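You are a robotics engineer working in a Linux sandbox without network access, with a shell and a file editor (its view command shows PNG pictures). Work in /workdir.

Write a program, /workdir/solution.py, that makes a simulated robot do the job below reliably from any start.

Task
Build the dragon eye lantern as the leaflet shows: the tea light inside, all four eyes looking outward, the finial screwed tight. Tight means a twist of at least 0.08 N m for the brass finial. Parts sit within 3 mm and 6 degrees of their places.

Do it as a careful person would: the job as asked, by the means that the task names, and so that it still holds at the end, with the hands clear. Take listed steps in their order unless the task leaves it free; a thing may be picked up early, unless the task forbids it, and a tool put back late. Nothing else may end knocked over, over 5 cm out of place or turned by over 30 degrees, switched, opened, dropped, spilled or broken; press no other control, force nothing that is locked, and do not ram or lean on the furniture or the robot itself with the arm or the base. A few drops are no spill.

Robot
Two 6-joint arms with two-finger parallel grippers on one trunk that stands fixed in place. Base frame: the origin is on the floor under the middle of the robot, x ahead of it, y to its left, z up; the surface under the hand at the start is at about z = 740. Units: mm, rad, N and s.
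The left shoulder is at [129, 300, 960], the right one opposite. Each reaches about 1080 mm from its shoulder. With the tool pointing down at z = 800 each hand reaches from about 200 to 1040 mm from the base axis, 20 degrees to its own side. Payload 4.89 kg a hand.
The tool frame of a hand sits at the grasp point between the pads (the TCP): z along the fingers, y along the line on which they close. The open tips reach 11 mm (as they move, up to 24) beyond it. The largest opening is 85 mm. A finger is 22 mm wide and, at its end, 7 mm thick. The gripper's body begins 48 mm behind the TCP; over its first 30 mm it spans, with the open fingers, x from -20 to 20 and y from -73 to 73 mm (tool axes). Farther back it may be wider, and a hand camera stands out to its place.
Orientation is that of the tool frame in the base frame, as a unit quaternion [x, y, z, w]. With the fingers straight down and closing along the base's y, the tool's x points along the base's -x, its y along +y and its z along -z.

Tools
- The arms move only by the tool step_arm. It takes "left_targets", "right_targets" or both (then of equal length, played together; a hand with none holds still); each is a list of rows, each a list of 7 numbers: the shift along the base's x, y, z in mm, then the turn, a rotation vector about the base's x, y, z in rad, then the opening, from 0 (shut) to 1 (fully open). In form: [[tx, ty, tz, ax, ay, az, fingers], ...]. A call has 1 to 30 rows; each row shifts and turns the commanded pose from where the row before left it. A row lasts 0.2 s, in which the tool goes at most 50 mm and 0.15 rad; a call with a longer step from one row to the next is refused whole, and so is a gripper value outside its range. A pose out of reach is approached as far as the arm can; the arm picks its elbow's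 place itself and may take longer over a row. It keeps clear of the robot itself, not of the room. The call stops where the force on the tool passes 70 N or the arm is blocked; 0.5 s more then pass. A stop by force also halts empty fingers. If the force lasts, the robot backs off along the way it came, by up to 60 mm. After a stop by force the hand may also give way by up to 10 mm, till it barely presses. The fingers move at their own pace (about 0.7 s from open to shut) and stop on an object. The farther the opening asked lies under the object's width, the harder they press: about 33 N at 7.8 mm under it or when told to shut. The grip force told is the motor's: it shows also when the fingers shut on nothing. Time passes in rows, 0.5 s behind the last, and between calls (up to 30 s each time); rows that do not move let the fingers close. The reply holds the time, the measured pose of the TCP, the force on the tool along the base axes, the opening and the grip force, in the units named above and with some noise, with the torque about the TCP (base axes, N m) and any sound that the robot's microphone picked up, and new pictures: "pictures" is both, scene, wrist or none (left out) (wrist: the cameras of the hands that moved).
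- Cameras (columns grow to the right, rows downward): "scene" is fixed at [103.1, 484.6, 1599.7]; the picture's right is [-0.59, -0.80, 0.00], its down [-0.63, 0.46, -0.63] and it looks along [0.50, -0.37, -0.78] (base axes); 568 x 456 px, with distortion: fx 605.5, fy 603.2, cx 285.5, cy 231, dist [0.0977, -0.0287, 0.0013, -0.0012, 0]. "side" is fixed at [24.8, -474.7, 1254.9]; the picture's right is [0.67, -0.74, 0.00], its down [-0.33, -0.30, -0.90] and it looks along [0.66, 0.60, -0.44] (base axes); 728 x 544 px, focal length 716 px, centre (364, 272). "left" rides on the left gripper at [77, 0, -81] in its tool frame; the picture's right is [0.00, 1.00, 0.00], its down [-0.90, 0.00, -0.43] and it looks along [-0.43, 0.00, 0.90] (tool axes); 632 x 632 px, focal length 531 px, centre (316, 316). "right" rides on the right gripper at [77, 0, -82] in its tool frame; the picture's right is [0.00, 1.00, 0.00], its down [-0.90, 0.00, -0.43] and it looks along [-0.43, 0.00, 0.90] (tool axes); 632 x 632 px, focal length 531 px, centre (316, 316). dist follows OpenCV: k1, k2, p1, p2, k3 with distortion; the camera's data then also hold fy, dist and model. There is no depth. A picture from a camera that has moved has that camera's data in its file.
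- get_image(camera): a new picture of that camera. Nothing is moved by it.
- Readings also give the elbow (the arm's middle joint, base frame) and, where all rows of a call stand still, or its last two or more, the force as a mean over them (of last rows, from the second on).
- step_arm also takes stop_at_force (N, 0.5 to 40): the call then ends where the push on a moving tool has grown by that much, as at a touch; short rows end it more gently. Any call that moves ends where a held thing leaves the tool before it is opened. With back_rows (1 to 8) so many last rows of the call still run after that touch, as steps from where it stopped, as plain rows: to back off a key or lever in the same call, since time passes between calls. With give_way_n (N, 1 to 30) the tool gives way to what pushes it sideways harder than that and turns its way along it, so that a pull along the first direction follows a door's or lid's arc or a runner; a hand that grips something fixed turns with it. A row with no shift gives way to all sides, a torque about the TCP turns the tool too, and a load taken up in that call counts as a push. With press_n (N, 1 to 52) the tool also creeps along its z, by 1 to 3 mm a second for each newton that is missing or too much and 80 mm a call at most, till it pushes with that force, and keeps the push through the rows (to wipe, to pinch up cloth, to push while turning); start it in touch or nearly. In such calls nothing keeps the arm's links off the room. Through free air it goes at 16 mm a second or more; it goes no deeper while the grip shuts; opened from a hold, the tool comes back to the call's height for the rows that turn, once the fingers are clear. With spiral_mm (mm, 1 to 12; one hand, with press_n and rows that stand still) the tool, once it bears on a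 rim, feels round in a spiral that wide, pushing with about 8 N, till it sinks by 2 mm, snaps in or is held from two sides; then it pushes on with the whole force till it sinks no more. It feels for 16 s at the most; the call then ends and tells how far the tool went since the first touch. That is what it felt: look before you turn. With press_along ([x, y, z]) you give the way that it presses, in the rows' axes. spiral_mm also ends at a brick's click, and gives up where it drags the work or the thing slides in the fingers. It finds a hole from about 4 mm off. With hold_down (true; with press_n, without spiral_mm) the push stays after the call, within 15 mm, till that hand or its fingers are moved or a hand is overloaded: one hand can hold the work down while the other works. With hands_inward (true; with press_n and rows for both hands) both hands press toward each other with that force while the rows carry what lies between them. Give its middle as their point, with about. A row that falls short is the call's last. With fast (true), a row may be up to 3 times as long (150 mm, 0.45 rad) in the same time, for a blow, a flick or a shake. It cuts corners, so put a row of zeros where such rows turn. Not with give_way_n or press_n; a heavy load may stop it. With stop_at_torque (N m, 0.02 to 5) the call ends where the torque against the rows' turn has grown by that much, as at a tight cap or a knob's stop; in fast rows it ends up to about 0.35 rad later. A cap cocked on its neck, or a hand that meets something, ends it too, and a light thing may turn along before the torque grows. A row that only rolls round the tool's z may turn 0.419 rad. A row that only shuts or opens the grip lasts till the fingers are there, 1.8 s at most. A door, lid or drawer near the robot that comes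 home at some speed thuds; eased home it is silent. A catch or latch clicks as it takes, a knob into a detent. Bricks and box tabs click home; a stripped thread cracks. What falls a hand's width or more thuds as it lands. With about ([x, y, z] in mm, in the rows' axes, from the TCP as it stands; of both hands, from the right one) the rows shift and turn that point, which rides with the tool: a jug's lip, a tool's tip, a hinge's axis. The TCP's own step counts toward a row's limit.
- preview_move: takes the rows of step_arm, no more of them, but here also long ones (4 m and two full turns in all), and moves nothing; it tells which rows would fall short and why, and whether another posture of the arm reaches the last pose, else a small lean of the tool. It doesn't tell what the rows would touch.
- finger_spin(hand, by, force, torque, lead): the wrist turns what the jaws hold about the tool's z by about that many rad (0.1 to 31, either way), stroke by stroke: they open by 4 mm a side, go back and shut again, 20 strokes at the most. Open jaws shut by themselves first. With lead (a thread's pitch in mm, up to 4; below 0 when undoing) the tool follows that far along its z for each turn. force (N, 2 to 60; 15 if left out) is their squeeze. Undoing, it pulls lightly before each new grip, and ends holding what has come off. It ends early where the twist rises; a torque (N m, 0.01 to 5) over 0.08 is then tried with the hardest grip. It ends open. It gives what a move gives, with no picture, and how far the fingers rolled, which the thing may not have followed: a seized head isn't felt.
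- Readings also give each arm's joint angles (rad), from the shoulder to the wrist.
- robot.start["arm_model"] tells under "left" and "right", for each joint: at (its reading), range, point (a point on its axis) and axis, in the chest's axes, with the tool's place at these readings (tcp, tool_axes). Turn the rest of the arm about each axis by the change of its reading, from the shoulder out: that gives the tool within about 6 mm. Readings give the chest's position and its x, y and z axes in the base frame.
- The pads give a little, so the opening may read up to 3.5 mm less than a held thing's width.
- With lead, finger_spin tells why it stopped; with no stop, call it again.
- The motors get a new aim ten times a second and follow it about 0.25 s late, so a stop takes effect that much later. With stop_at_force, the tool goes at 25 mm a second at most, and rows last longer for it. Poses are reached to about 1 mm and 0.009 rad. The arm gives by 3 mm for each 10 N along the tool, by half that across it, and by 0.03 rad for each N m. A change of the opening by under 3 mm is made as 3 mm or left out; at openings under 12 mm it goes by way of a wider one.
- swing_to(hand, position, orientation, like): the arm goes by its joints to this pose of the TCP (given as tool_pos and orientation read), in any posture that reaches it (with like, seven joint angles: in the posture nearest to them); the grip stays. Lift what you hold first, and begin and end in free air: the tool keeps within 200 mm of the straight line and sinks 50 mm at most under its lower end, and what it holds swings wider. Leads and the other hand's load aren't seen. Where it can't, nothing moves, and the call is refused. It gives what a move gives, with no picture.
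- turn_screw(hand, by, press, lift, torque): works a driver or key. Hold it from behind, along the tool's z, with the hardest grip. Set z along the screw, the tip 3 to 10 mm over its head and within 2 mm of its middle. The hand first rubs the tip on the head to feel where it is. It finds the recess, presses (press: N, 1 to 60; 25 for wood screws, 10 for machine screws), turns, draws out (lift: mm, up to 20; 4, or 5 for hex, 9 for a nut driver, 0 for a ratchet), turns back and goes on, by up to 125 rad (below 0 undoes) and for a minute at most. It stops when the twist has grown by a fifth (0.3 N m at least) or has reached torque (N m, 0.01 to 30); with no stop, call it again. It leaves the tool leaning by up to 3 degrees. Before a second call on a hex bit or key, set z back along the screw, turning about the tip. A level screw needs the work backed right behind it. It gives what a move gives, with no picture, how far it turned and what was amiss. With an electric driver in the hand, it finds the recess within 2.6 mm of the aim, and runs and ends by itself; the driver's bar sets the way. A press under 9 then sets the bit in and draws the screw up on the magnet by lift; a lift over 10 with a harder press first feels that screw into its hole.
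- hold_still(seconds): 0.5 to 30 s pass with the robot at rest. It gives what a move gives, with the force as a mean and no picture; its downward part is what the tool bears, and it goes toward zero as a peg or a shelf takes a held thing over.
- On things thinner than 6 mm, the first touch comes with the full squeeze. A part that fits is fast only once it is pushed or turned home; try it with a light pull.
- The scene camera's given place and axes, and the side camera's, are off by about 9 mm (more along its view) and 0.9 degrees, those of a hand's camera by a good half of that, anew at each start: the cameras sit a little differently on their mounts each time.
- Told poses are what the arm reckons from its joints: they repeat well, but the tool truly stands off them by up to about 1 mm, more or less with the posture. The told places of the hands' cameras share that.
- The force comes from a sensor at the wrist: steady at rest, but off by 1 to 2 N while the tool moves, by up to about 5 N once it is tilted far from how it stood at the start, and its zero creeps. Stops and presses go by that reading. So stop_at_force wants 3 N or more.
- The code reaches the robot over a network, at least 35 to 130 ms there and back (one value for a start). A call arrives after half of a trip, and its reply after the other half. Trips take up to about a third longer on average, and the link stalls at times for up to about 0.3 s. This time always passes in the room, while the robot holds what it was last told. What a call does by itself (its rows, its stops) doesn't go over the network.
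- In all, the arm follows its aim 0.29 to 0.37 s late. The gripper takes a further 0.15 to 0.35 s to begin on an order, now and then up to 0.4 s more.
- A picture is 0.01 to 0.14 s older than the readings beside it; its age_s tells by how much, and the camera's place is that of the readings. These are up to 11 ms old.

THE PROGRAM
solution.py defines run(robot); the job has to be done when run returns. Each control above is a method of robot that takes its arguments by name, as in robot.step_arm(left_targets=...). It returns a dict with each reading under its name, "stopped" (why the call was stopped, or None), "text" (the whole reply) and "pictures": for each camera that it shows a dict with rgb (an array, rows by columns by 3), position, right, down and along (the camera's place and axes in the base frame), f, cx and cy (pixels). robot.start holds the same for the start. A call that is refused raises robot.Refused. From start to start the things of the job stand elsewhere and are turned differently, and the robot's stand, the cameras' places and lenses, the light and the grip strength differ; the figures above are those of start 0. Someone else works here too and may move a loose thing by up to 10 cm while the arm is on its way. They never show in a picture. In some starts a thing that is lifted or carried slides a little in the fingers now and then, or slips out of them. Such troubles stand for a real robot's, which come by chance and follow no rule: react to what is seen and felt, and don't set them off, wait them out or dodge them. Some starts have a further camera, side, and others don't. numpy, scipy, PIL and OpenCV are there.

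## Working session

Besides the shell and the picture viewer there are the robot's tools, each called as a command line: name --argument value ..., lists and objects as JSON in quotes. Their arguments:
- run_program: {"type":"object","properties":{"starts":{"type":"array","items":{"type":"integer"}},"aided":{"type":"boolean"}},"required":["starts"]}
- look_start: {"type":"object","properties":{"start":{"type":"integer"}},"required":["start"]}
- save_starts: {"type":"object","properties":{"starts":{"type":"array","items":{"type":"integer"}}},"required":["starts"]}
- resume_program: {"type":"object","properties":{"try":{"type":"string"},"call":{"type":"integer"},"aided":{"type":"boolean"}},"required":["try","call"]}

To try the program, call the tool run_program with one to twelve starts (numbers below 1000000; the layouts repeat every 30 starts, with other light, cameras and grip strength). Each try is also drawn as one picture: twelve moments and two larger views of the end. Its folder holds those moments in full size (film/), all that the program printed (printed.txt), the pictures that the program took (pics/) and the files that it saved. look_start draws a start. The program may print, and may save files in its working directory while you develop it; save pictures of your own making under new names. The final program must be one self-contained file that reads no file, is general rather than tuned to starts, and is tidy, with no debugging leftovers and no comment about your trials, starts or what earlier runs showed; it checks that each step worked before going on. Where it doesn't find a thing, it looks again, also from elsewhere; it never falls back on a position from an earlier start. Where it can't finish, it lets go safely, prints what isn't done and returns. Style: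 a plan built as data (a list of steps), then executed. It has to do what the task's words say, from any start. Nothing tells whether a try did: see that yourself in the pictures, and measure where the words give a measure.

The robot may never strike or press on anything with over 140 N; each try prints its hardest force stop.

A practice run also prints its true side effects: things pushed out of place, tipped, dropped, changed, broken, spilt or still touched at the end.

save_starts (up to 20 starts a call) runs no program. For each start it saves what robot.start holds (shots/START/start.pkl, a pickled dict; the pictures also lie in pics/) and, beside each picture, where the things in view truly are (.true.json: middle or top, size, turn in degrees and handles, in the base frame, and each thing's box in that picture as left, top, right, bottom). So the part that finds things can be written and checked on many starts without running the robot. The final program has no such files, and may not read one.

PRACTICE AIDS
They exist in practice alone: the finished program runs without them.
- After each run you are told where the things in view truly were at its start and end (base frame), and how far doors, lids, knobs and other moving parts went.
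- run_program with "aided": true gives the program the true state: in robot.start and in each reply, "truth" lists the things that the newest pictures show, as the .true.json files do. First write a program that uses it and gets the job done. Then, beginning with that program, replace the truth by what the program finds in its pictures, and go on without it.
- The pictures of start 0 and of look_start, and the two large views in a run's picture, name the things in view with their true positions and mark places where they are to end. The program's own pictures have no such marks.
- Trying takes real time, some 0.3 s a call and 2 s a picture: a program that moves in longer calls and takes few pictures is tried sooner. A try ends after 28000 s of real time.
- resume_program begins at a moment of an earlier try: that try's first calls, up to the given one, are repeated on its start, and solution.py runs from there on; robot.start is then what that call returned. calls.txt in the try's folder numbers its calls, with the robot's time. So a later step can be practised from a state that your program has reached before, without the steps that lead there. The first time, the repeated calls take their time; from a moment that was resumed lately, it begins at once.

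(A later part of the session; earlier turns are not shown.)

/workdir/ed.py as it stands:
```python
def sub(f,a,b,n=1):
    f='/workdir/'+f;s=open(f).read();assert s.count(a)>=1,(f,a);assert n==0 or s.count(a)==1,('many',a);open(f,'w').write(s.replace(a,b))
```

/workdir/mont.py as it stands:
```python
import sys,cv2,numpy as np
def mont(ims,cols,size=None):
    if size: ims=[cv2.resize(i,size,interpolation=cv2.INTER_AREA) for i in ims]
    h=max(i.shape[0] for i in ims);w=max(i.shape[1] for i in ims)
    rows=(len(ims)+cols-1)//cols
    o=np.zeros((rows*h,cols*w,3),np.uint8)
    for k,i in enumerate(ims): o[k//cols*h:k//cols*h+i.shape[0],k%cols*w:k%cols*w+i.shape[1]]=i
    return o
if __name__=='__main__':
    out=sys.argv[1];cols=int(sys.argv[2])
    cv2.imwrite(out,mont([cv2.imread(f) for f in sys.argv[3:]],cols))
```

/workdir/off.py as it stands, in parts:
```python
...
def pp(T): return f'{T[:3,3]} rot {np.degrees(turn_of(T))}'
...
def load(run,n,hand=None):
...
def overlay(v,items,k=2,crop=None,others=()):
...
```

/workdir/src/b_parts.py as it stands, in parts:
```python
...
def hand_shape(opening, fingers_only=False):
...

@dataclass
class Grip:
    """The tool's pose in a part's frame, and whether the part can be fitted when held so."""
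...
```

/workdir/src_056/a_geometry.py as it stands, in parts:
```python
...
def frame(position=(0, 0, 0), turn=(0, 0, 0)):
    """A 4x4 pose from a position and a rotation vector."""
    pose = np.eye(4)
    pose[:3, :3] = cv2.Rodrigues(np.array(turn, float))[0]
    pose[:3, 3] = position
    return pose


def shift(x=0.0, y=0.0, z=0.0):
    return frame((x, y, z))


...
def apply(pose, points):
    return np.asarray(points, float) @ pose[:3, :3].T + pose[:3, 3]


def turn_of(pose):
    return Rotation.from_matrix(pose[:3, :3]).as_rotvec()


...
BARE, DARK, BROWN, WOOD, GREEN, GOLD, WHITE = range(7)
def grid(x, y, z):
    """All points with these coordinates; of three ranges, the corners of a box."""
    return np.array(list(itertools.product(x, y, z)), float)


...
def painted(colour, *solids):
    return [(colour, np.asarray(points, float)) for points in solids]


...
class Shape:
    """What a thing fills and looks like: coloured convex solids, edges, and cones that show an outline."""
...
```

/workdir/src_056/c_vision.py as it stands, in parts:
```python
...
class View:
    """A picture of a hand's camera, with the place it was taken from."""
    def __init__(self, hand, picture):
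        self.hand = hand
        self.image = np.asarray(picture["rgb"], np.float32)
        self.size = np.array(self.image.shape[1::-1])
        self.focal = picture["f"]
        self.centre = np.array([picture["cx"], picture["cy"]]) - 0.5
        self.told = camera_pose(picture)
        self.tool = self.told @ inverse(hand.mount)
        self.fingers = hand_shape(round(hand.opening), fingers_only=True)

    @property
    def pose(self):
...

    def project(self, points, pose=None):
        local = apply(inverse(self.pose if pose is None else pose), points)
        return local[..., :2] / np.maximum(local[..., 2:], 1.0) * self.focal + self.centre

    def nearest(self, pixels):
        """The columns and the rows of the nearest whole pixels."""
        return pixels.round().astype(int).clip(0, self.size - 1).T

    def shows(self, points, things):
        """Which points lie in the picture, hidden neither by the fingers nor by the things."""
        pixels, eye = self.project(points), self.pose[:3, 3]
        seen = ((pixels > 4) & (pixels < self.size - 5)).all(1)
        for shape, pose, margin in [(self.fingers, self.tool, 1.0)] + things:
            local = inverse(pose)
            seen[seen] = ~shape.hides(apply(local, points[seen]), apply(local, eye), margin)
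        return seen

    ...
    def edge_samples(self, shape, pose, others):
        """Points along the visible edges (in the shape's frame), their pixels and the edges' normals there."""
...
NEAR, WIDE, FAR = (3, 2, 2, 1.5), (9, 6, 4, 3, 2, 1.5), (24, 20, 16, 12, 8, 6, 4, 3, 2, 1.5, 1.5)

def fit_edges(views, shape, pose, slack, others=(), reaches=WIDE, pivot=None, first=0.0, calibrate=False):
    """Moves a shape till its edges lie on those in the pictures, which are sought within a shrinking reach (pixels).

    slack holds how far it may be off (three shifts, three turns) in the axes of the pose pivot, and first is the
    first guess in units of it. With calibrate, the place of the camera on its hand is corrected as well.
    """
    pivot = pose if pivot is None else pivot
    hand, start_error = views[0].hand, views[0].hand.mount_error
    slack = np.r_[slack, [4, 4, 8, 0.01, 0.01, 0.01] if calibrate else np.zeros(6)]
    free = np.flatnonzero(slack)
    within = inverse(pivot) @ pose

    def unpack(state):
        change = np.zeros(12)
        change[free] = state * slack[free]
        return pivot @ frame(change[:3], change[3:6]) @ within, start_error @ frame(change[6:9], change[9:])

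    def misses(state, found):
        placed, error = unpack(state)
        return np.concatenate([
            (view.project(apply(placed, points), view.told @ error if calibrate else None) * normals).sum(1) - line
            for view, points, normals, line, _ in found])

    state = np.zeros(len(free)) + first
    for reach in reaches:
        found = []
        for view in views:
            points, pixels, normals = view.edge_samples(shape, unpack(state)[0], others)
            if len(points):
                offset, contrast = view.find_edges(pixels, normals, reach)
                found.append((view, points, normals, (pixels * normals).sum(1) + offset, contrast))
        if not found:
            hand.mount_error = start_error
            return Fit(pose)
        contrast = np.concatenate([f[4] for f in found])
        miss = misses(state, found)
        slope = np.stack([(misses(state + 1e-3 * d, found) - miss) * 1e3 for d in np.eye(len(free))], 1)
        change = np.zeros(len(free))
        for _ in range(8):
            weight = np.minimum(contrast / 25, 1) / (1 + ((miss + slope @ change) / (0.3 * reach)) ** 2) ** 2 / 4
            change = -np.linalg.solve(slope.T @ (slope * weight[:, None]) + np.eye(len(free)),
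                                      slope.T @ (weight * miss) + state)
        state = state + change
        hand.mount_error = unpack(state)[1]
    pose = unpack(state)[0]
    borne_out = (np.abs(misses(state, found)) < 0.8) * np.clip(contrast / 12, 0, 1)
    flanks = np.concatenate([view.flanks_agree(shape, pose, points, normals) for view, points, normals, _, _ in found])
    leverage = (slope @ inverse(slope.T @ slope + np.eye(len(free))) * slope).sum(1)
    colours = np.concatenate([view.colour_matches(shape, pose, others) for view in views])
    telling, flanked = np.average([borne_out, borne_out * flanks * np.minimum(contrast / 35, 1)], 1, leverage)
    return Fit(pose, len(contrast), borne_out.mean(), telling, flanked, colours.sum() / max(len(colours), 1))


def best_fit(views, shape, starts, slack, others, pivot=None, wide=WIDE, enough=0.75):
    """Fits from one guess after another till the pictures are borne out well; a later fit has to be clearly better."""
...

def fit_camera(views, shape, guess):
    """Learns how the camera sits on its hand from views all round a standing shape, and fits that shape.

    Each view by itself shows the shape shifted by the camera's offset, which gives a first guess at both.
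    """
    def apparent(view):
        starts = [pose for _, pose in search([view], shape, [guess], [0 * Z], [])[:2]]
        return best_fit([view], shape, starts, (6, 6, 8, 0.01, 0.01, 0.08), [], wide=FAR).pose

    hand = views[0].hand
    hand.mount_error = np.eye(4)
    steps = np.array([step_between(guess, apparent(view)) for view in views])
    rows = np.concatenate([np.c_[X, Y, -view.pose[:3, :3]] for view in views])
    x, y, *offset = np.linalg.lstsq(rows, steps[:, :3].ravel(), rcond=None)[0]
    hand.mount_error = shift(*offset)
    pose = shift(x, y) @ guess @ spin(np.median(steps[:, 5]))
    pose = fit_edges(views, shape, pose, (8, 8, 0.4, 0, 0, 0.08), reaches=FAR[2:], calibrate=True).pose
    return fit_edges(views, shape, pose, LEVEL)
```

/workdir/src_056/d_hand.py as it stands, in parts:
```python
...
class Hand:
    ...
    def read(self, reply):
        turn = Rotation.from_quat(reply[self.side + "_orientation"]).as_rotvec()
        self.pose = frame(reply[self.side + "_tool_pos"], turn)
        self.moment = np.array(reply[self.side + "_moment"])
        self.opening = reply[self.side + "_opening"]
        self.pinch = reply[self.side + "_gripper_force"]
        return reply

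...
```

```bash
cd /workdir && export OMP_NUM_THREADS=1 && cp -r src src_060 && cat ed.py && cat > e1.py <<'E'
from ed import sub
import re
P,V,H,B,J=['src/'+f for f in ('b_parts.py','c_vision.py','d_hand.py','e_bench.py','f_job.py')]
sub(P,'''@dataclass
class Grip:''','''def pads_shape():
    """The pads of the fully open fingers, with the edges that the hand's camera shows."""
    inner, seam, outer = 42.76, 44.24, 49.33
    profile = (11, -26), (11, 5), (10, 9.23), (6, 11.3), (-6, 11.3), (-11, 3), (-11, -26)
    pad = np.array([(x, y, z) for x, z in profile for y in (inner, outer)])
    edges = np.array([[(x, y, -22), (x, y, 3)] for x, y in ((-11, inner), (11, seam), (11, outer))]
                     + [[(-6, inner, 11.3), (6, inner, 11.3)], [(10, seam, 9.23), (10, outer - 1, 9.23)]])
    return Shape(painted(DARK, pad, pad * [1, -1, 1]), [edges, edges * [1, -1, 1]])


@dataclass
class Grip:''')
sub(V,'''        self.hand = hand
        self.image''','''        self.hand, self.picture = hand, picture
        self.image''')
sub(V,'''        self.fingers = hand_shape(round(hand.opening), fingers_only=True)
''','''        self.fingers = hand_shape(round(hand.opening), fingers_only=True)
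        self.covers = [(self.fingers, self.tool, 1.0)]
''')
sub(V,'''    def project(self, points, pose=None):
        local = apply(inverse(self.pose if pose is None else pose), points)''','''    def project(self, points):
        local = apply(inverse(self.pose), points)''')
sub(V,"in [(self.fingers, self.tool, 1.0)] + things:","in self.covers + things:")
sub(V,", first=0.0, calibrate=False):",", first=0.0):")
sub(V,'''    first guess in units of it. With calibrate, the place of the camera on its hand is corrected as well.
    """
    pivot = pose if pivot is None else pivot
    hand, start_error = views[0].hand, views[0].hand.mount_error
    slack = np.r_[slack, [4, 4, 8, 0.01, 0.01, 0.01] if calibrate else np.zeros(6)]
    free = np.flatnonzero(slack)
    within = inverse(pivot) @ pose

    def unpack(state):
        change = np.zeros(12)
        change[free] = state * slack[free]
        return pivot @ frame(change[:3], change[3:6]) @ within, start_error @ frame(change[6:9], change[9:])

    def misses(state, found):
        placed, error = unpack(state)
        return np.concatenate([
            (view.project(apply(placed, points), view.told @ error if calibrate else None) * normals).sum(1) - line
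            for view, points, normals, line, _ in found])
''','''    first guess in units of it.
    """
    pivot = pose if pivot is None else pivot
    free = np.diag(slack)[np.flatnonzero(slack)]
    within = inverse(pivot) @ pose

    def placed(state):
        return pivot @ frame(*np.reshape(state @ free, (2, 3))) @ within

    def misses(state, found):
        return np.concatenate([(view.project(apply(placed(state), points)) * normals).sum(1) - line
                               for view, points, normals, line, _ in found])
''')
sub(V,"view.edge_samples(shape, unpack(state)[0], others)","view.edge_samples(shape, placed(state), others)")
sub(V,"            hand.mount_error = start_error\n","")
sub(V,'''        hand.mount_error = unpack(state)[1]
    pose = unpack(state)[0]
''','''    pose = placed(state)
''')
s=open(V).read();s=s[:s.index('def fit_camera')]+'''def fit_camera(views):
    """Learns how the camera sits on its hand from the open pads, which stand alone in the median of the pictures."""
    hand, pads = views[0].hand, pads_shape()
    hand.mount_error = np.eye(4)
    view = View(hand, dict(views[0].picture, rgb=np.median([view.image for view in views], 0)))
    view.covers = []

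    def fit_from(offset):
        start = view.told @ shift(*offset) @ inverse(hand.mount)
        rough = fit_edges([view], pads, start, (6, 6, 8, 0.005, 0.005, 0.005), (), FAR[2:], view.told)
        return fit_edges([view], pads, rough.pose, (20, 20, 20, 0.1, 0.1, 0.1), (), WIDE[2:], view.told)

    fit = max(map(fit_from, grid(range(-12, 13, 6), range(-12, 13, 6), (-9, 0, 9))), key=lambda fit: fit.merit)
    hand.mount_error = inverse(hand.mount) @ inverse(fit.pose) @ view.told
    return fit
''';open(V,'w').write(s)
E
python e1.py && cat > t_pad5.py <<'E'
exec(open('off.py').read())
PE=pickle.load(open('paderr.pkl','rb'));D=[]
for r in list(PE)[int(sys.argv[1])::2]:
    v=load(r,0);vs=[v]+[load(r,n,v.hand) for n in range(1,6)];t0=time.time()
    f=fit_camera(vs);E=v.hand.mount_error;d=inverse(PE[r])@E;d=np.r_[d[:3,3],np.degrees(turn_of(d))];D.append(d)
    print(r[5:],f'n{f.samples} e{f.edges:.2f} t{f.telling:.2f} f{f.flanks:.2f} c{f.colours:.2f}',d,pp(E),f'{time.time()-t0:.1f}s',flush=True)
print(np.mean(D,0),np.std(D,0))
E
(python t_pad5.py 0 > o0.txt 2>&1 &) ; timeout 560 python t_pad5.py 1 > o1.txt 2>&1; sleep 8; cat o0.txt o1.txt | cut -c1-170
```

```text
def sub(f,a,b,n=1):
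    f='/workdir/'+f;s=open(f).read();assert s.count(a)>=1,(f,a);assert n==0 or s.count(a)==1,('many',a);open(f,'w').write(s.replace(a,b))
030_start12 n202 e1.00 t1.00 f0.86 c0.98 [-0.13  0.14 -0.08  0.09  0.06 -0.02] [-0.04  4.65  0.65] rot [-0.21  0.17  0.14] 1.8s
030_start20 n190 e0.55 t0.59 f0.48 c0.97 [-2.73  1.19  6.66  0.03  0.24 -0.11] [-6.45  1.62 -4.34] rot [0.37 0.13 0.1 ] 1.7s
030_start22 n199 e0.99 t1.00 f0.87 c1.00 [-0.07  0.11 -0.03  0.07  0.03 -0.02] [ 3.32  0.86 -1.73] rot [ 0.08  0.33 -0.09] 1.7s
030_start24 n182 e0.74 t0.61 f0.35 c0.80 [-0.12  4.71 -8.88  0.35  0.04 -0.07] [-1.9   7.57 -9.12] rot [0.58 0.1  0.15] 1.7s
030_start26 n204 e0.86 t0.68 f0.37 c1.00 [ 0.05 -2.38  5.25  0.09 -0.    0.03] [ 1.2  -5.13 -2.36] rot [-0.03 -0.07 -0.51] 1.7s
030_start28 n194 e0.57 t0.53 f0.35 c0.95 [ 0.25  1.23  5.31  0.04 -0.65  1.42] [-3.49  3.5  -0.82] rot [ 0.32 -0.21  0.84] 1.7s
031_start32 n198 e1.00 t1.00 f0.83 c0.96 [-0.01  0.26 -0.11  0.15  0.01 -0.  ] [-0.42  1.79 -4.28] rot [-0.12 -0.07  0.03] 1.8s
031_start34 n205 e0.99 t0.99 f0.81 c0.97 [-0.18 -0.04  0.03 -0.01  0.08 -0.03] [1.98 2.61 3.67] rot [-0.41  0.13 -0.13] 1.8s
031_start36 n174 e0.47 t0.46 f0.39 c0.97 [-3.25  1.32  5.79  0.03  0.32 -0.56] [ 0.25  5.75 14.26] rot [-0.03  0.08 -0.41] 1.8s
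031_start38 n204 e1.00 t1.00 f0.83 c1.00 [-0.05  0.18 -0.09  0.1   0.02  0.  ] [ 1.04 -1.82 -3.63] rot [0.33 0.28 0.35] 1.8s
033_start40 n207 e1.00 t1.00 f0.83 c1.00 [ 0.01  0.15 -0.08  0.09 -0.    0.  ] [-0.81  0.92 -1.69] rot [-0.09  0.17  0.12] 1.8s
033_start42 n199 e1.00 t1.00 f0.90 c1.00 [-0.05  0.22 -0.13  0.13  0.03 -0.  ] [1.4  0.21 5.69] rot [ 0.32 -0.04 -0.04] 1.8s
033_start44 n202 e1.00 t1.00 f0.85 c1.00 [-0.02  0.14 -0.06  0.08  0.01 -0.  ] [ 2.41  0.07 -2.08] rot [ 0.13 -0.2   0.29] 1.7s
033_start46 n183 e0.99 t1.00 f0.88 c0.97 [ 0.03  0.13 -0.08  0.08 -0.01  0.  ] [-6.5  -2.73  0.27] rot [-0.09 -0.18  0.13] 1.8s
034_start48 n203 e1.00 t1.00 f0.89 c1.00 [-0.04  0.19 -0.08  0.11  0.01 -0.01] [4.55 1.33 4.98] rot [-0.69 -0.63  0.11] 1.8s
034_start50 n206 e1.00 t1.00 f0.82 c1.00 [-0.15  0.29 -0.14  0.17  0.06 -0.03] [ 0.74 -1.97 -0.26] rot [-0.29 -0.24 -0.39] 1.8s
034_start52 n193 e0.99 t1.00 f0.86 c1.00 [ 0.03 -0.03 -0.02 -0.02 -0.    0.01] [-2.81  1.65 -3.79] rot [-0.07 -0.69  0.76] 1.9s
035_start54 n199 e1.00 t1.00 f0.86 c1.00 [-0.03  0.1  -0.06  0.06  0.01 -0.01] [ 4.54 -1.33 -2.34] rot [ 0.89 -0.43 -0.26] 1.9s
035_start56 n193 e0.55 t0.66 f0.54 c1.00 [-3.55  1.1   6.47 -0.02  0.27 -0.46] [ 0.02 -1.99  6.84] rot [0.6  0.18 0.03] 1.9s
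035_start58 n202 e1.00 t1.00 f0.84 c1.00 [-0.01  0.23 -0.04  0.13 -0.   -0.01] [-2.02  0.91 -2.99] rot [-0.37  0.04 -0.65] 1.9s
035_start60 n194 e0.99 t0.99 f0.83 c0.97 [-0.17  0.04 -0.01  0.01  0.06 -0.03] [-0.87 -2.67  8.22] rot [-0.44  0.44 -0.2 ] 1.9s
035_start62 n204 e1.00 t1.00 f0.81 c1.00 [ 0.06  0.14 -0.04  0.08 -0.01  0.03] [-0.95 -4.42 -3.63] rot [ 0.3  -0.02 -0.56] 1.9s
035_start64 n186 e0.53 t0.50 f0.36 c0.87 [ 0.06 -0.87 -5.55  0.22 -0.81  0.92] [ 1.82 -4.66  8.03] rot [ 0.22 -0.18  0.61] 1.8s
038_start66 n167 e1.00 t1.00 f0.95 c1.00 [-0.01  0.26 -0.12  0.17  0.01  0.  ] [ 0.19 -0.57 13.02] rot [-0.05 -0.25  0.58] 1.9s
038_start68 n192 e0.84 t0.65 f0.42 c1.00 [ 0.04 -2.89  6.26  0.07  0.   -0.01] [-3.06 -3.31  4.83] rot [ 0.02 -0.09 -0.63] 1.9s
038_start70 n192 e0.52 t0.53 f0.44 c0.90 [ 3.44  1.02  7.04  0.05 -0.31  0.64] [ 5.86 -0.5   2.5 ] rot [-0.36 -0.29  0.14] 1.9s
038_start72 n200 e1.00 t1.00 f0.91 c1.00 [ 0.06  0.11 -0.08  0.06 -0.01  0.03] [1.4  1.97 5.84] rot [-0.09  0.33  0.01] 1.8s
038_start74 n200 e0.99 t0.99 f0.86 c0.98 [-0.04  0.09 -0.01  0.05  0.02 -0.01] [-2.47  4.   -0.1 ] rot [-0.08  0.49 -0.23] 1.8s
038_start76 n186 e0.98 t0.99 f0.61 c0.95 [ 0.06 -0.07  0.07 -0.06 -0.02  0.02] [ -2.63  -2.82 -11.97] rot [0.15 0.23 0.31] 1.7s
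043_start78 n206 e1.00 t1.00 f0.78 c1.00 [ 0.04  0.19 -0.04  0.11 -0.01  0.01] [-0.3  -2.03 -4.26] rot [ 0.19 -0.39  0.54] 1.8s
044_start80 n181 e0.99 t0.98 f0.85 c1.00 [-0.33  0.56 -0.2   0.34  0.13 -0.09] [-3.12 -3.67  6.46] rot [ 0.44 -0.14  0.21] 1.8s
043_start83 n192 e0.98 t0.99 f0.86 c0.97 [-0.06  0.04 -0.04  0.02  0.02 -0.03] [-5.43  3.4   3.14] rot [0.1  0.07 0.24] 1.8s
045_start84 n209 e0.99 t0.99 f0.86 c1.00 [-0.02  0.18 -0.09  0.11  0.01 -0.  ] [-0.78 -0.52  1.53] rot [-0.23 -0.05 -0.14] 1.8s
045_start86 n187 e1.00 t1.00 f0.86 c1.00 [-0.03  0.04 -0.03  0.02  0.01 -0.01] [ 2.95 -6.58  4.4 ] rot [-0.29  0.44 -0.2 ] 1.8s
045_start88 n188 e0.99 t1.00 f0.88 c1.00 [ 0.04  0.16 -0.04  0.1  -0.02 -0.  ] [-5.92  0.95 -3.21] rot [ 0.11 -0.33  0.8 ] 1.8s
045_start90 n188 e0.99 t1.00 f0.74 c0.96 [ 0.07  0.08 -0.04  0.03 -0.02  0.04] [ 5.23  5.85 -2.67] rot [0.23 0.12 0.22] 1.9s
045_start92 n202 e0.99 t0.99 f0.86 c1.00 [-0.02  0.03  0.01  0.02  0.01 -0.01] [-0.05  4.75  1.53] rot [ 0.09 -0.21  0.1 ] 1.9s
045_start94 n189 e0.99 t1.00 f0.87 c0.97 [-0.12 -0.04  0.05 -0.03  0.05 -0.01] [ 6.7  -1.33 -4.35] rot [-0.31  0.13 -0.16] 1.9s
053_start96 n202 e1.00 t1.00 f0.89 c1.00 [-0.06  0.21 -0.1   0.12  0.04 -0.01] [ 0.01 -0.63  3.17] rot [ 0.44  0.11 -0.58] 2.0s
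054_start109 n191 e1.00 t1.00 f0.85 c0.98 [-0.07  0.2  -0.1   0.12  0.03 -0.02] [ 4.42  3.51 -4.59] rot [-0.19 -0.45 -0.15] 2.0s
054_start111 n190 e0.99 t1.00 f0.89 c1.00 [ 0.05  0.09 -0.04  0.05 -0.02  0.01] [-5.19  0.67  1.94] rot [ 0.1  -0.2   0.52] 2.0s
054_start126 n207 e0.99 t0.99 f0.84 c1.00 [-0.06  0.01  0.02  0.    0.03 -0.  ] [ 0.   -0.05 -1.34] rot [0.17 0.16 0.41] 2.0s
056_start114 n205 e1.00 t1.00 f0.83 c1.00 [-0.07  0.15 -0.09  0.08  0.04 -0.01] [-1.44 -3.42 -1.8 ] rot [0.02 0.16 0.11] 2.0s
056_start116 n188 e1.00 t1.00 f0.82 c0.98 [-0.12  0.27 -0.06  0.15  0.04 -0.03] [ 1.86  1.3  -9.12] rot [0.36 0.25 0.49] 1.9s
056_start118 n199 e0.99 t0.99 f0.86 c0.98 [ 0.02  0.16 -0.04  0.09 -0.01  0.01] [-1.76  2.22 -0.73] rot [-0.23 -0.19  0.34] 1.9s
056_start120 n199 e1.00 t1.00 f0.92 c0.95 [ 0.09  0.02  0.01  0.02 -0.04  0.01] [-0.72  5.81  6.44] rot [-0.01 -0.31  0.6 ] 1.9s
060_start122 n189 e0.99 t1.00 f0.85 c1.00 [ 0.08 -0.07  0.06 -0.04 -0.04  0.01] [-6.01 -5.84 -5.8 ] rot [ 0.02 -0.31  0.11] 1.8s
060_start124 n184 e0.99 t1.00 f0.83 c1.00 [-0.01  0.06  0.    0.04  0.01  0.  ] [-1.76  7.15 -7.87] rot [-0.27  0.29 -0.22] 1.8s
060_start127 n202 e0.99 t0.97 f0.83 c1.00 [-0.05  0.18 -0.07  0.11  0.02 -0.01] [ 0.29 -2.36  2.48] rot [0.16 0.16 0.29] 1.8s
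060_start129 n206 e1.00 t1.00 f0.84 c1.00 [-0.09  0.13 -0.07  0.08  0.03  0.01] [ 1.37 -2.12 -0.44] rot [0.26 0.06 0.22] 1.8s
[-0.14  0.19  0.53  0.08 -0.    0.03] [0.91 0.93 2.68 0.08 0.17 0.27]
030_start19 n191 e0.99 t1.00 f0.89 c1.00 [ 0.04 -0.13  0.07 -0.08 -0.01  0.02] [-0.59 -8.18  6.57] rot [-0.62  0.39 -0.16] 1.8s
030_start21 n203 e0.97 t0.97 f0.79 c1.00 [-0.42 -0.31  0.17 -0.2   0.16 -0.09] [ 2.27 -1.94  3.02] rot [0.01 0.13 0.07] 1.8s
030_start23 n186 e1.00 t1.00 f0.79 c1.00 [ 0.01  0.23 -0.13  0.13 -0.01  0.  ] [ -0.82  -2.4  -11.37] rot [ 0.06 -0.13  0.52] 1.7s
030_start25 n206 e0.99 t0.97 f0.85 c1.00 [ 0.03  0.08 -0.05  0.05  0.    0.02] [0.9  2.34 4.3 ] rot [0.2  0.3  0.25] 1.7s
030_start27 n187 e0.82 t0.63 f0.40 c0.97 [-0.09 -3.17  6.99  0.03  0.02 -0.08] [ 3.29 -3.23  4.41] rot [ 0.89  0.05 -0.39] 1.7s
030_start29 n182 e0.99 t1.00 f0.85 c1.00 [-0.05  0.31 -0.11  0.17  0.02 -0.01] [  6.12   3.54 -10.11] rot [ 0.41 -0.05  0.03] 1.8s
031_start33 n187 e1.00 t1.00 f0.83 c1.00 [ 0.04  0.1  -0.04  0.06 -0.01  0.01] [ 4.22  0.11 -8.75] rot [0.12 0.28 0.5 ] 1.8s
031_start35 n200 e0.56 t0.60 f0.47 c1.00 [-3.21  1.25  6.9   0.16  0.27 -0.52] [-4.45 -0.32 -0.38] rot [-0.53 -0.37 -0.34] 1.8s
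031_start37 n206 e0.99 t0.99 f0.84 c1.00 [-0.1   0.08 -0.    0.05  0.04 -0.03] [ 0.27 -0.04  1.1 ] rot [ 0.37  0.14 -0.31] 1.8s
031_start39 n199 e0.99 t1.00 f0.87 c1.00 [ 0.01  0.12 -0.06  0.07  0.    0.  ] [ 4.1   0.04 -1.27] rot [ 0.31  0.21 -0.31] 1.8s
033_start41 n198 e1.00 t1.00 f0.83 c1.00 [-0.04  0.21 -0.11  0.11  0.02 -0.  ] [ 0.54 -0.9  -6.93] rot [-0.02  0.15 -0.41] 1.7s
033_start43 n191 e0.99 t0.99 f0.84 c1.00 [-0.08  0.1  -0.03  0.06  0.03 -0.01] [ 5.99 -0.43 -5.95] rot [-0.32 -0.28 -0.1 ] 1.7s
033_start45 n210 e1.00 t1.00 f0.83 c1.00 [-0.03  0.02 -0.01  0.01  0.02  0.  ] [ 0.27 -1.91 -0.81] rot [-0.08  0.2  -0.18] 1.7s
033_start47 n190 e0.99 t1.00 f0.86 c1.00 [-0.07 -0.05  0.04 -0.03  0.03 -0.01] [ 4.14 -4.86  2.22] rot [-0.03  0.15 -0.06] 1.8s
034_start49 n199 e0.98 t0.98 f0.89 c1.00 [ 0.11 -0.12  0.04 -0.08 -0.04  0.04] [-0.16 -0.7   5.68] rot [ 0.24  0.25 -0.46] 1.8s
034_start51 n206 e1.00 t1.00 f0.87 c1.00 [-0.02  0.05 -0.03  0.04  0.01 -0.01] [ 0.96 -0.03  1.14] rot [0.02 0.16 0.34] 1.9s
034_start53 n205 e0.55 t0.54 f0.37 c1.00 [-1.58  0.96  4.43  0.1  -0.08  0.15] [1.08 0.46 1.62] rot [0.11 0.2  0.37] 1.9s
035_start55 n161 e0.56 t0.46 f0.32 c0.90 [-0.53  2.71  3.61  0.66  0.52 -1.95] [ 2.37  0.3  12.05] rot [ 0.79  0.48 -1.32] 1.9s
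035_start57 n186 e0.45 t0.53 f0.42 c0.88 [-3.   -0.91 -6.16  0.21  0.14  0.01] [-5.37 -2.9   1.23] rot [-0.26 -0.1   0.29] 1.8s
035_start59 n190 e1.00 t1.00 f0.83 c1.00 [ 0.01  0.25 -0.13  0.13  0.01  0.  ] [ -1.97  -2.97 -10.33] rot [ 0.12  0.1  -0.62] 1.8s
035_start61 n205 e1.00 t1.00 f0.82 c1.00 [ 0.03  0.17 -0.08  0.08 -0.01  0.02] [-1.22 -3.58 -4.69] rot [-0.26 -0.13 -0.71] 1.8s
035_start63 n198 e0.59 t0.58 f0.46 c0.95 [ 3.2   1.06  6.69  0.08 -0.28  0.49] [6.15 1.04 3.89] rot [-0.26 -0.55  0.64] 1.8s
035_start65 n206 e0.51 t0.57 f0.45 c1.00 [-3.28  1.02  6.42  0.04  0.26 -0.25] [0.51 1.53 2.24] rot [-0.03  0.06 -0.37] 1.9s
038_start67 n204 e0.99 t0.98 f0.79 c0.97 [-0.01  0.14 -0.04  0.09  0.   -0.01] [1.32 2.54 5.07] rot [-0.24  0.45  1.1 ] 1.8s
038_start69 n192 e1.00 t1.00 f0.83 c0.98 [-0.04  0.06 -0.    0.02  0.01 -0.01] [ 0.09  3.47 -6.35] rot [-0.02  0.05  0.01] 1.8s
038_start71 n208 e1.00 t1.00 f0.83 c1.00 [ 0.04  0.1  -0.06  0.06 -0.01  0.01] [ 0.03 -1.39 -2.88] rot [ 0.15 -0.39  0.27] 1.9s
038_start73 n194 e0.49 t0.54 f0.45 c0.89 [ 2.34  1.64  6.48  0.13 -0.13 -0.16] [ 4.58 -2.93 -6.25] rot [0.25 0.21 0.08] 1.8s
038_start75 n196 e0.96 t0.95 f0.75 c0.97 [-0.32  0.08  0.02  0.03  0.14 -0.05] [-3.2   1.42  7.99] rot [-0.7   0.53 -0.05] 1.8s
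038_start77 n194 e1.00 t1.00 f0.89 c0.97 [-0.02  0.21 -0.07  0.13  0.01 -0.  ] [-4.1   7.39  3.11] rot [0.18 0.   0.14] 1.7s
043_start79 n193 e1.00 t1.00 f0.87 c0.97 [ 0.06  0.1  -0.06  0.05 -0.02  0.02] [-6.64 -3.42 -3.56] rot [-0.17  0.21  0.1 ] 1.8s
043_start82 n177 e1.00 t1.00 f0.89 c1.00 [-0.    0.21 -0.09  0.11  0.    0.  ] [-10.31  -3.74  -8.5 ] rot [0.08 0.12 0.03] 1.8s
044_start81 n186 e1.00 t1.00 f0.84 c0.97 [-0.01  0.19 -0.06  0.1  -0.   -0.01] [ -6.82  -4.84 -13.07] rot [ 0.41 -0.04  0.49] 1.8s
045_start85 n187 e0.57 t0.63 f0.45 c0.90 [ 0.53  1.94  5.54  0.38  0.67 -0.9 ] [-1.38 -3.04  8.51] rot [ 0.23  0.28 -0.53] 1.8s
045_start87 n190 e1.00 t1.00 f0.84 c1.00 [-0.11  0.08 -0.03  0.06  0.04 -0.03] [ 4.52 -1.92  1.66] rot [ 0.04  0.1  -0.43] 1.8s
045_start89 n189 e0.99 t1.00 f0.95 c0.97 [-0.16  0.12 -0.06  0.09  0.08 -0.02] [ 2.06  4.25 11.16] rot [-0.51  0.28 -0.25] 1.8s
045_start91 n187 e1.00 t1.00 f0.90 c1.00 [ 0.05  0.16 -0.03  0.1  -0.02  0.02] [4.3  4.85 5.29] rot [-0.6   0.46 -0.09] 1.9s
045_start93 n205 e0.63 t0.66 f0.52 c0.97 [-4.38  0.5   7.15  0.08  0.49 -1.02] [-0.53  3.82  5.54] rot [-0.4   0.29 -0.64] 1.9s
045_start95 n201 e1.00 t1.00 f0.61 c0.95 [ 0.06  0.1  -0.04  0.05 -0.02  0.01] [ 1.52 -0.74 -6.  ] rot [0.85 0.13 0.27] 1.9s
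054_start108 n194 e1.00 t1.00 f0.88 c0.97 [ 0.01  0.04 -0.01  0.02 -0.01  0.01] [ 0.45 -3.67  4.65] rot [-0.03  0.81  0.13] 2.0s
054_start110 n177 e0.99 t1.00 f0.78 c1.00 [-0.32  0.2  -0.02  0.12  0.12 -0.07] [  1.28   3.51 -12.38] rot [0.76 0.52 0.08] 1.9s
054_start112 n198 e0.96 t0.97 f0.78 c0.98 [-0.1  -0.    0.08 -0.    0.05 -0.01] [-0.43 -6.84 -6.59] rot [-0.41  0.09  0.11] 2.0s
056_start113 n191 e1.00 t1.00 f0.92 c1.00 [ 0.07  0.11 -0.05  0.08 -0.03  0.01] [-2.16  2.87  8.27] rot [0.29 0.22 0.17] 2.0s
056_start115 n200 e0.98 t0.94 f0.83 c1.00 [ 0.05  0.24 -0.13  0.15 -0.01  0.03] [-0.26 -1.8   4.06] rot [ 0.15 -0.92  0.01] 2.0s
056_start117 n198 e1.00 t1.00 f0.92 c1.00 [ 0.    0.1  -0.04  0.07 -0.    0.01] [-0.89  1.45  7.51] rot [-0.02 -0.22 -0.84] 1.9s
056_start119 n192 e0.59 t0.59 f0.43 c1.00 [-0.89  2.22  6.02  0.52 -0.63  0.6 ] [ 1.52 -5.8   3.77] rot [ 0.6  -0.18  0.83] 1.9s
060_start121 n209 e1.00 t1.00 f0.83 c1.00 [-0.11  0.09 -0.02  0.04  0.05 -0.01] [ 0.91 -0.9  -1.69] rot [-0.37 -0.05  0.38] 2.0s
060_start123 n205 e0.69 t0.58 f0.36 c0.78 [ -0.04   5.48 -10.52   0.34   0.03   0.06] [-1.09  1.81 -0.28] rot [ 0.02 -0.29  0.08] 1.8s
060_start125 n196 e0.97 t0.97 f0.84 c0.98 [-0.34 -0.36  0.19 -0.22  0.14 -0.06] [ 4.87 -3.4  -0.9 ] rot [ 0.23 -0.07  0.12] 1.9s
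060_start128 n202 e1.00 t0.98 f0.83 c1.00 [ 0.06  0.07 -0.01  0.05 -0.02  0.02] [-0.83 -5.38  1.81] rot [-0.13 -0.25  0.06] 1.9s
[-0.26  0.36  0.87  0.09  0.04 -0.08] [1.16 1.1  3.15 0.14 0.18 0.36]
```

```bash
cd /workdir && export OMP_NUM_THREADS=1 && cat > e1.py <<'E'
from ed import sub
P,V,H,B,J=['src/'+f for f in ('b_parts.py','c_vision.py','d_hand.py','e_bench.py','f_job.py')]
s=open(V).read();s=s[:s.index('def fit_camera')]+'''def fit_camera(views):
    """Learns how the camera sits on its hand from the open pads, which stand alone in the median of the pictures."""
    hand, pads, slack = views[0].hand, pads_shape(), (20, 20, 20, 0.2, 0.2, 0.2)
    view = View(hand, dict(views[0].picture, rgb=np.median([view.image for view in views], 0)))
    view.covers = []
    ridges = cv2.GaussianBlur(np.sqrt(cv2.morphologyEx(view.image.mean(2), cv2.MORPH_GRADIENT, None)), (0, 0), 2)
    points = apply(view.tool, view.edge_samples(pads, view.tool, [])[0])
    offsets = grid(range(-18, 19), range(-18, 19), range(-26, 27, 2)) @ view.pose[:3, :3].T
    x, y = view.nearest(view.project(points + offsets[:, None]))
    starts = [shift(*offset) @ view.tool for offset in offsets[np.argsort(-ridges[y, x].sum(0))[:100]]]
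    fit = best_fit([view], pads, starts, slack, [], view.pose, enough=0.92)
    fit = fit_edges([view], pads, fit.pose, slack, [], NEAR, view.pose)
    if fit.support > 0.85:
        hand.mount_error = inverse(hand.mount) @ inverse(fit.pose) @ view.pose
    return fit
''';open(V,'w').write(s)
E
python e1.py; sed -i 's/;t0=time.time()$/;t0=time.time();v.hand.mount_error=np.eye(4)/; s/D.append(d)/D.append(np.r_[d,E[:3,3],np.degrees(turn_of(E)),f.support])/; s/^    print(r\[5:\]/    if f.support<0.95 or time.time()-t0>2.5 or np.abs(d[:3]).max()>0.5: print(r[5:]/' t_pad5.py
(python t_pad5.py 0 > o0.txt 2>&1 &) ; timeout 560 python t_pad5.py 1 > o1.txt 2>&1; sleep 8; cat o0.txt o1.txt | cut -c1-190
```

```text
044_start80 n181 e0.98 t0.96 f0.85 c0.97 [-0.3   0.54 -0.2   0.34  0.12 -0.08] [-3.09 -3.68  6.46] rot [ 0.43 -0.15  0.22] 0.7s
045_start90 n135 e0.67 t0.56 f0.14 c0.67 [-5.18 -5.75  2.64 -0.2  -0.14 -0.18] [0. 0. 0.] rot [0. 0. 0.] 1.6s
[-0.14  0.01  0.    0.07  0.01 -0.01 -0.26  0.07 -0.35  0.03 -0.    0.04  0.99] [0.72 0.83 0.38 0.08 0.04 0.03 2.95 2.94 5.39 0.3  0.28 0.37 0.06]
035_start57 n189 e0.97 t0.94 f0.72 c0.91 [-0.55  0.51 -0.14  0.29  0.23 -0.11] [-2.96 -1.41  7.25] rot [-0.18 -0.01  0.18] 0.5s
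056_start115 n200 e0.98 t0.94 f0.83 c1.00 [ 0.06  0.25 -0.13  0.16 -0.02  0.03] [-0.26 -1.79  4.06] rot [ 0.15 -0.92  0.01] 0.5s
[-0.05  0.1  -0.04  0.06  0.02 -0.01  0.57 -1.02 -0.93  0.    0.06  0.05  0.99] [0.13 0.14 0.07 0.08 0.05 0.03 3.25 3.3  6.48 0.35 0.31 0.35 0.02]
```

```bash
cd /workdir && export OMP_NUM_THREADS=1 && cat > t.py <<'E'
exec(open('off.py').read())
PE=pickle.load(open('paderr.pkl','rb'));ims=[]
for r in ('runs/045_start90','runs/035_start57'):
    v=load(r,0);vs=[v]+[load(r,n,v.hand) for n in range(1,6)];v.hand.mount_error=PE[r]
    view=View(v.hand,dict(v.picture,rgb=np.median([w.image for w in vs],0)));view.covers=[];view.name=r
    ims.append(overlay(view,[(pads_shape(),view.tool)],2,(0,330,632,632)))
    rid=cv2.GaussianBlur(np.sqrt(cv2.morphologyEx(view.image.mean(2), cv2.MORPH_GRADIENT, None)), (0, 0), 2)
    ims.append(cv2.resize(np.dstack([(rid*25).clip(0,255).astype(np.uint8)]*3),None,fx=2,fy=2)[660:])
cv2.imwrite('v/a.png',mont(ims,2))
E
python t.py
```

```text
(no output)
```

View /workdir/v/a.png

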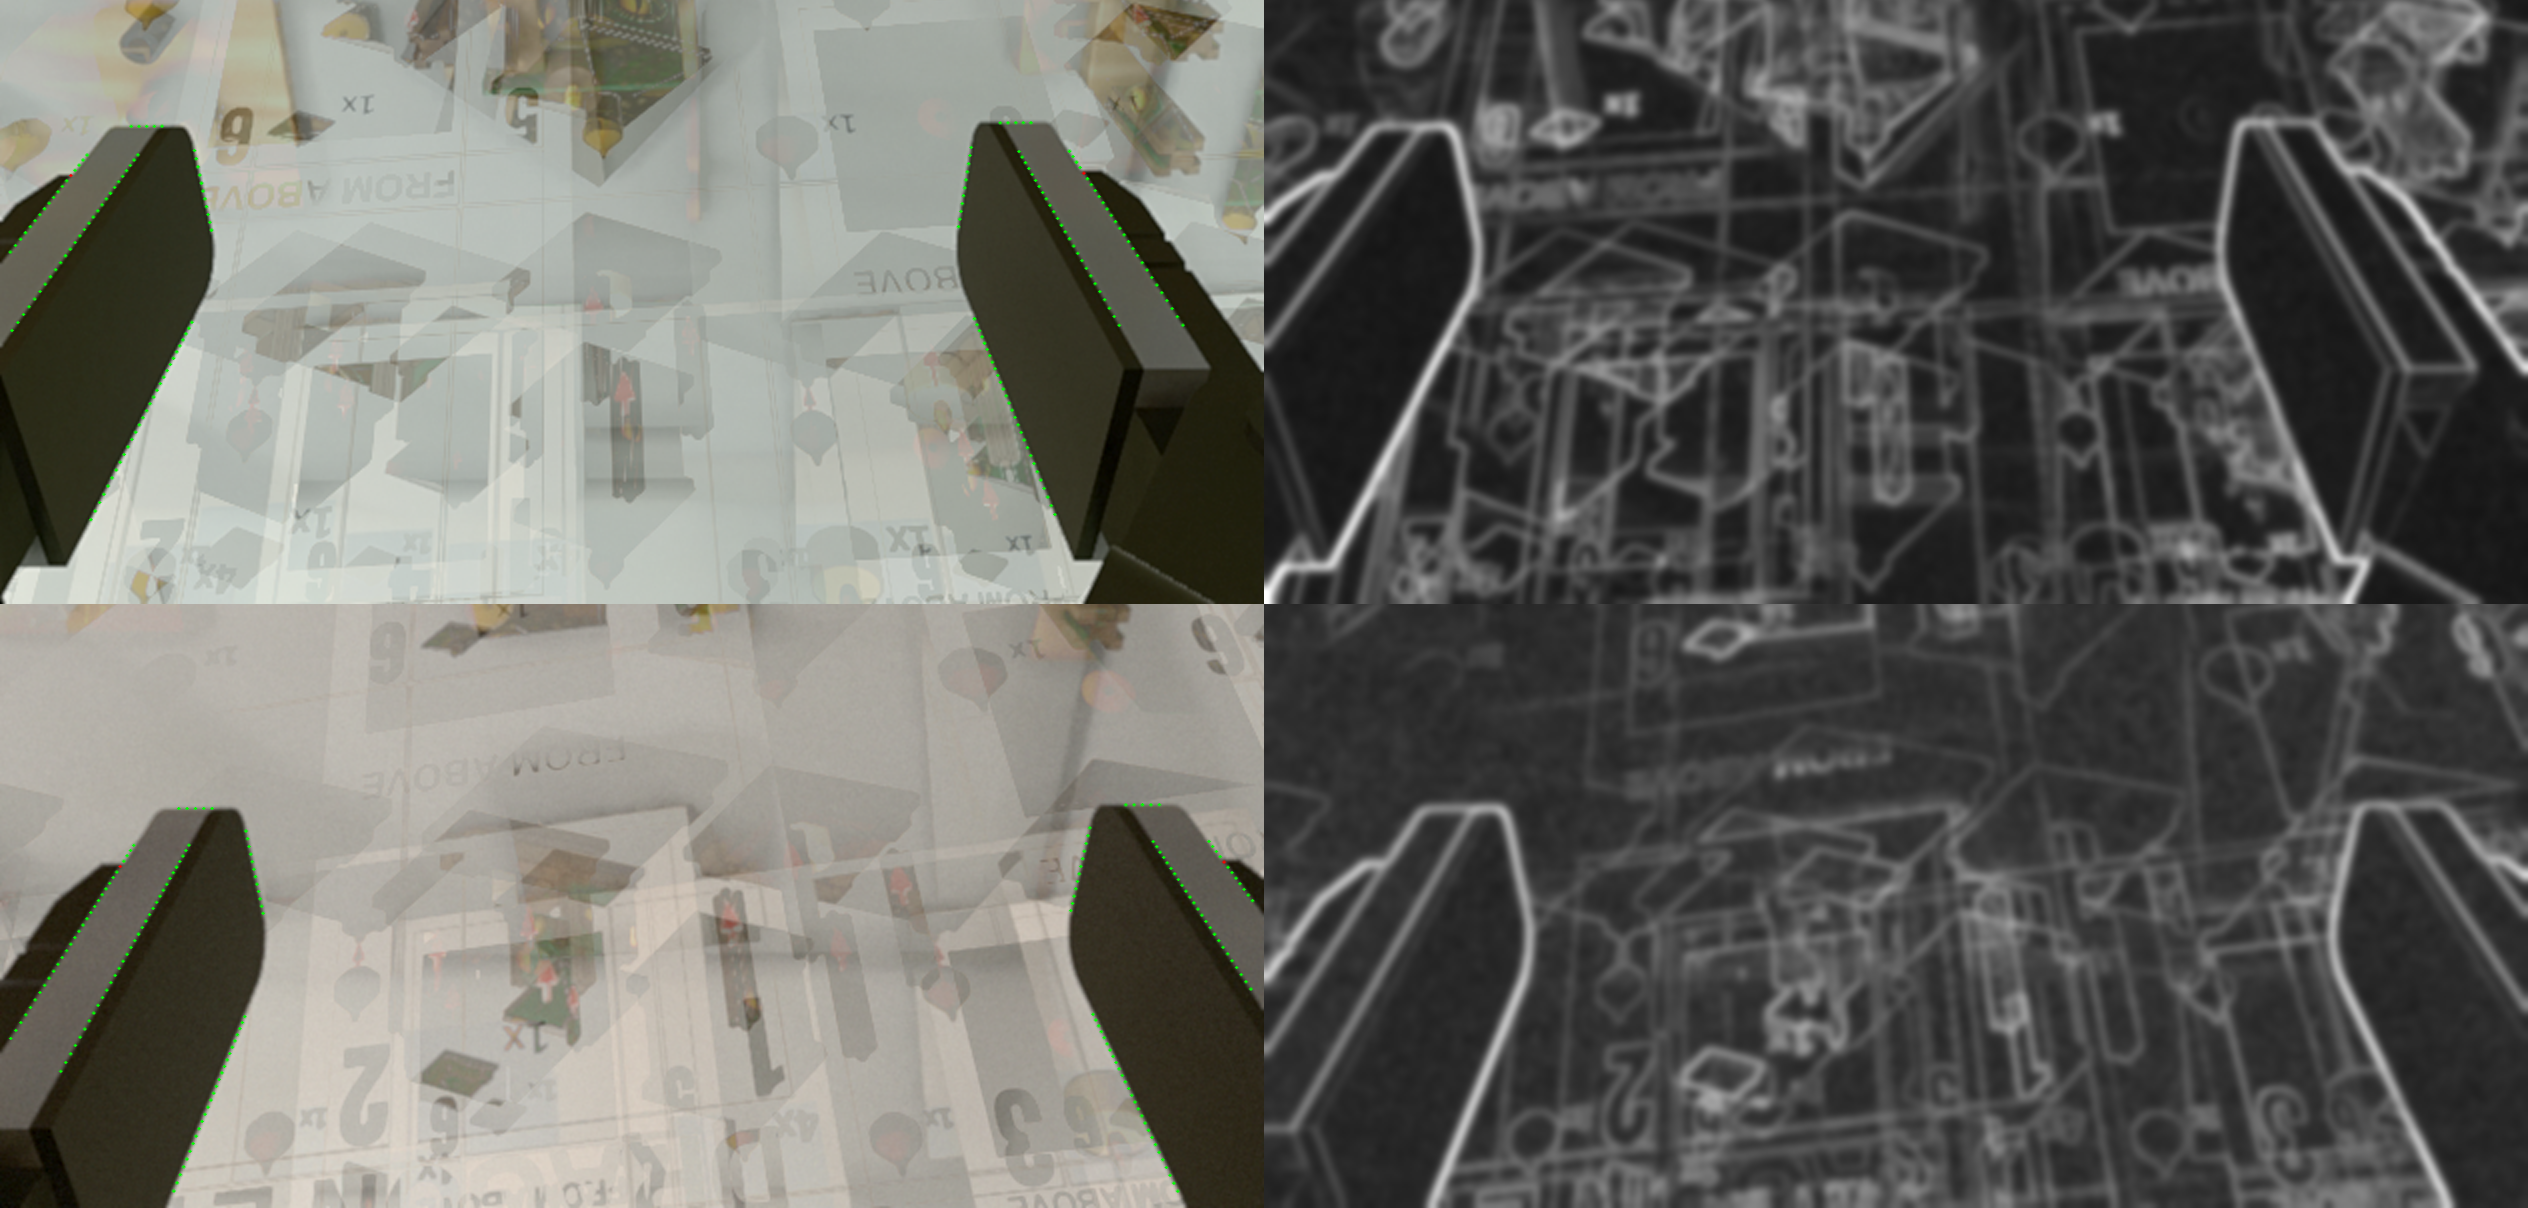

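```bash
cd /workdir && export OMP_NUM_THREADS=1 && cat > t_pad6.py <<'E'
exec(open('off.py').read())
PE=pickle.load(open('paderr.pkl','rb'))
def pads(variant):
    inner, seam, outer = 42.76, 44.24, 49.33
    profile = (11, -26), (11, 5), (10, 9.23), (6, 11.3), (-6, 11.3), (-11, 3), (-11, -26)
    pad = np.array([(x, y, z) for x, z in profile for y in (inner, outer-.1)])
    E=[[(-11,inner,-24),(-11,inner,3)],[(11,seam,-24),(11,seam,4)],[(-6, inner, 11.3), (6, inner, 11.3)], [(10, inner+1, 9.23), (10, outer - 1, 9.23)]]
    if 'o' in variant: E.append([(11,49.37,-24),(11,49.37,-1)])
    if 'O' in variant: E.append([(11,49.37,-22),(11,49.29,3)])
    E=np.array(E);return Shape(painted(DARK, pad, pad * [1, -1, 1]), [E, E * [1, -1, 1]])
R={}
for r in list(PE)[int(sys.argv[1])::2]:
    v=load(r,0);vs=[v]+[load(r,n,v.hand) for n in range(1,6)];base=load(r,11).hand.mount_error;h=v.hand
    for w in vs: w.covers=[];w.told=v.told;w.tool=v.tool
    ims=[w.image for w in vs]
    def mk(im): w=View(h,dict(v.picture,rgb=im));w.covers=[];return w
    for name,views in (('sep',vs),('med',[mk(np.median(ims,0))]),('mean',[mk(np.mean(ims,0))]),('p80',[mk(np.percentile(ims,80,0))])):
        for var in ('','o','O'):
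            h.mount_error=PE[r];S=pads(var);p=v.tool
            for _ in range(2): f=fit_edges(views,S,p,(20,20,20,.2,.2,.2),[],NEAR,v.pose);p=f.pose
            E=inverse(h.mount)@inverse(p)@v.pose;d=inverse(base)@E
            R.setdefault((name,var),[]).append(np.r_[d[:3,3],np.degrees(turn_of(d)),f.support])
pickle.dump(R,open(f'padres{sys.argv[1]}.pkl','wb'))
E
(python t_pad6.py 0 > o0.txt 2>&1 &) ; timeout 560 python t_pad6.py 1 > o1.txt 2>&1; sleep 8; cat o0.txt o1.txt; python - <<'E'
import pickle,numpy as np
np.set_printoptions(precision=2,suppress=True,linewidth=200)
A,B=[pickle.load(open(f'/workdir/padres{i}.pkl','rb')) for i in (0,1)]
for k in A:
    a=np.array(A[k]+B[k]);print(k,'mean',a.mean(0),'std',a.std(0),'maxdev pitch',np.abs(a[:,3]-a[:,3].mean()).max().round(2),'min sup',a[:,6].min().round(2))
E
```

```text
('sep', '') mean [ 0.13  0.08 -0.05  0.05 -0.02  0.01  0.97] std [0.84 0.44 0.41 0.09 0.19 0.34 0.02] maxdev pitch 0.23 min sup 0.82
('sep', 'o') mean [ 0.14 -0.01 -0.03  0.   -0.02  0.01  0.97] std [0.83 0.43 0.42 0.1  0.19 0.34 0.01] maxdev pitch 0.28 min sup 0.93
('sep', 'O') mean [ 0.15 -0.   -0.01  0.   -0.02  0.02  0.97] std [0.83 0.44 0.42 0.1  0.19 0.34 0.01] maxdev pitch 0.29 min sup 0.92
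('med', '') mean [ 0.12  0.09 -0.05  0.05 -0.01  0.01  1.  ] std [0.83 0.45 0.42 0.1  0.19 0.34 0.02] maxdev pitch 0.24 min sup 0.85
('med', 'o') mean [ 0.12 -0.01 -0.03  0.01 -0.01  0.01  1.  ] std [0.83 0.44 0.42 0.11 0.19 0.34 0.01] maxdev pitch 0.34 min sup 0.95
('med', 'O') mean [ 0.12  0.01 -0.01  0.01 -0.01  0.01  0.99] std [0.83 0.45 0.43 0.12 0.19 0.34 0.01] maxdev pitch 0.36 min sup 0.96
('mean', '') mean [ 0.13  0.1  -0.05  0.06 -0.02  0.01  1.  ] std [0.83 0.45 0.42 0.1  0.19 0.34 0.02] maxdev pitch 0.3 min sup 0.87
('mean', 'o') mean [ 0.13  0.   -0.02  0.02 -0.02  0.01  1.  ] std [0.83 0.44 0.42 0.11 0.19 0.34 0.  ] maxdev pitch 0.41 min sup 0.96
('mean', 'O') mean [ 0.13  0.03 -0.01  0.02 -0.02  0.01  1.  ] std [0.83 0.46 0.42 0.11 0.19 0.34 0.01] maxdev pitch 0.35 min sup 0.92
('p80', '') mean [ 0.14  0.04 -0.03  0.03 -0.02  0.01  0.99] std [0.84 0.45 0.42 0.1  0.19 0.34 0.03] maxdev pitch 0.33 min sup 0.77
('p80', 'o') mean [ 0.15 -0.05 -0.   -0.02 -0.03  0.02  1.  ] std [0.83 0.45 0.43 0.11 0.19 0.34 0.  ] maxdev pitch 0.35 min sup 1.0
('p80', 'O') mean [ 0.15 -0.03  0.01 -0.02 -0.02  0.02  1.  ] std [0.83 0.48 0.44 0.13 0.19 0.34 0.01] maxdev pitch 0.46 min sup 0.94
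```

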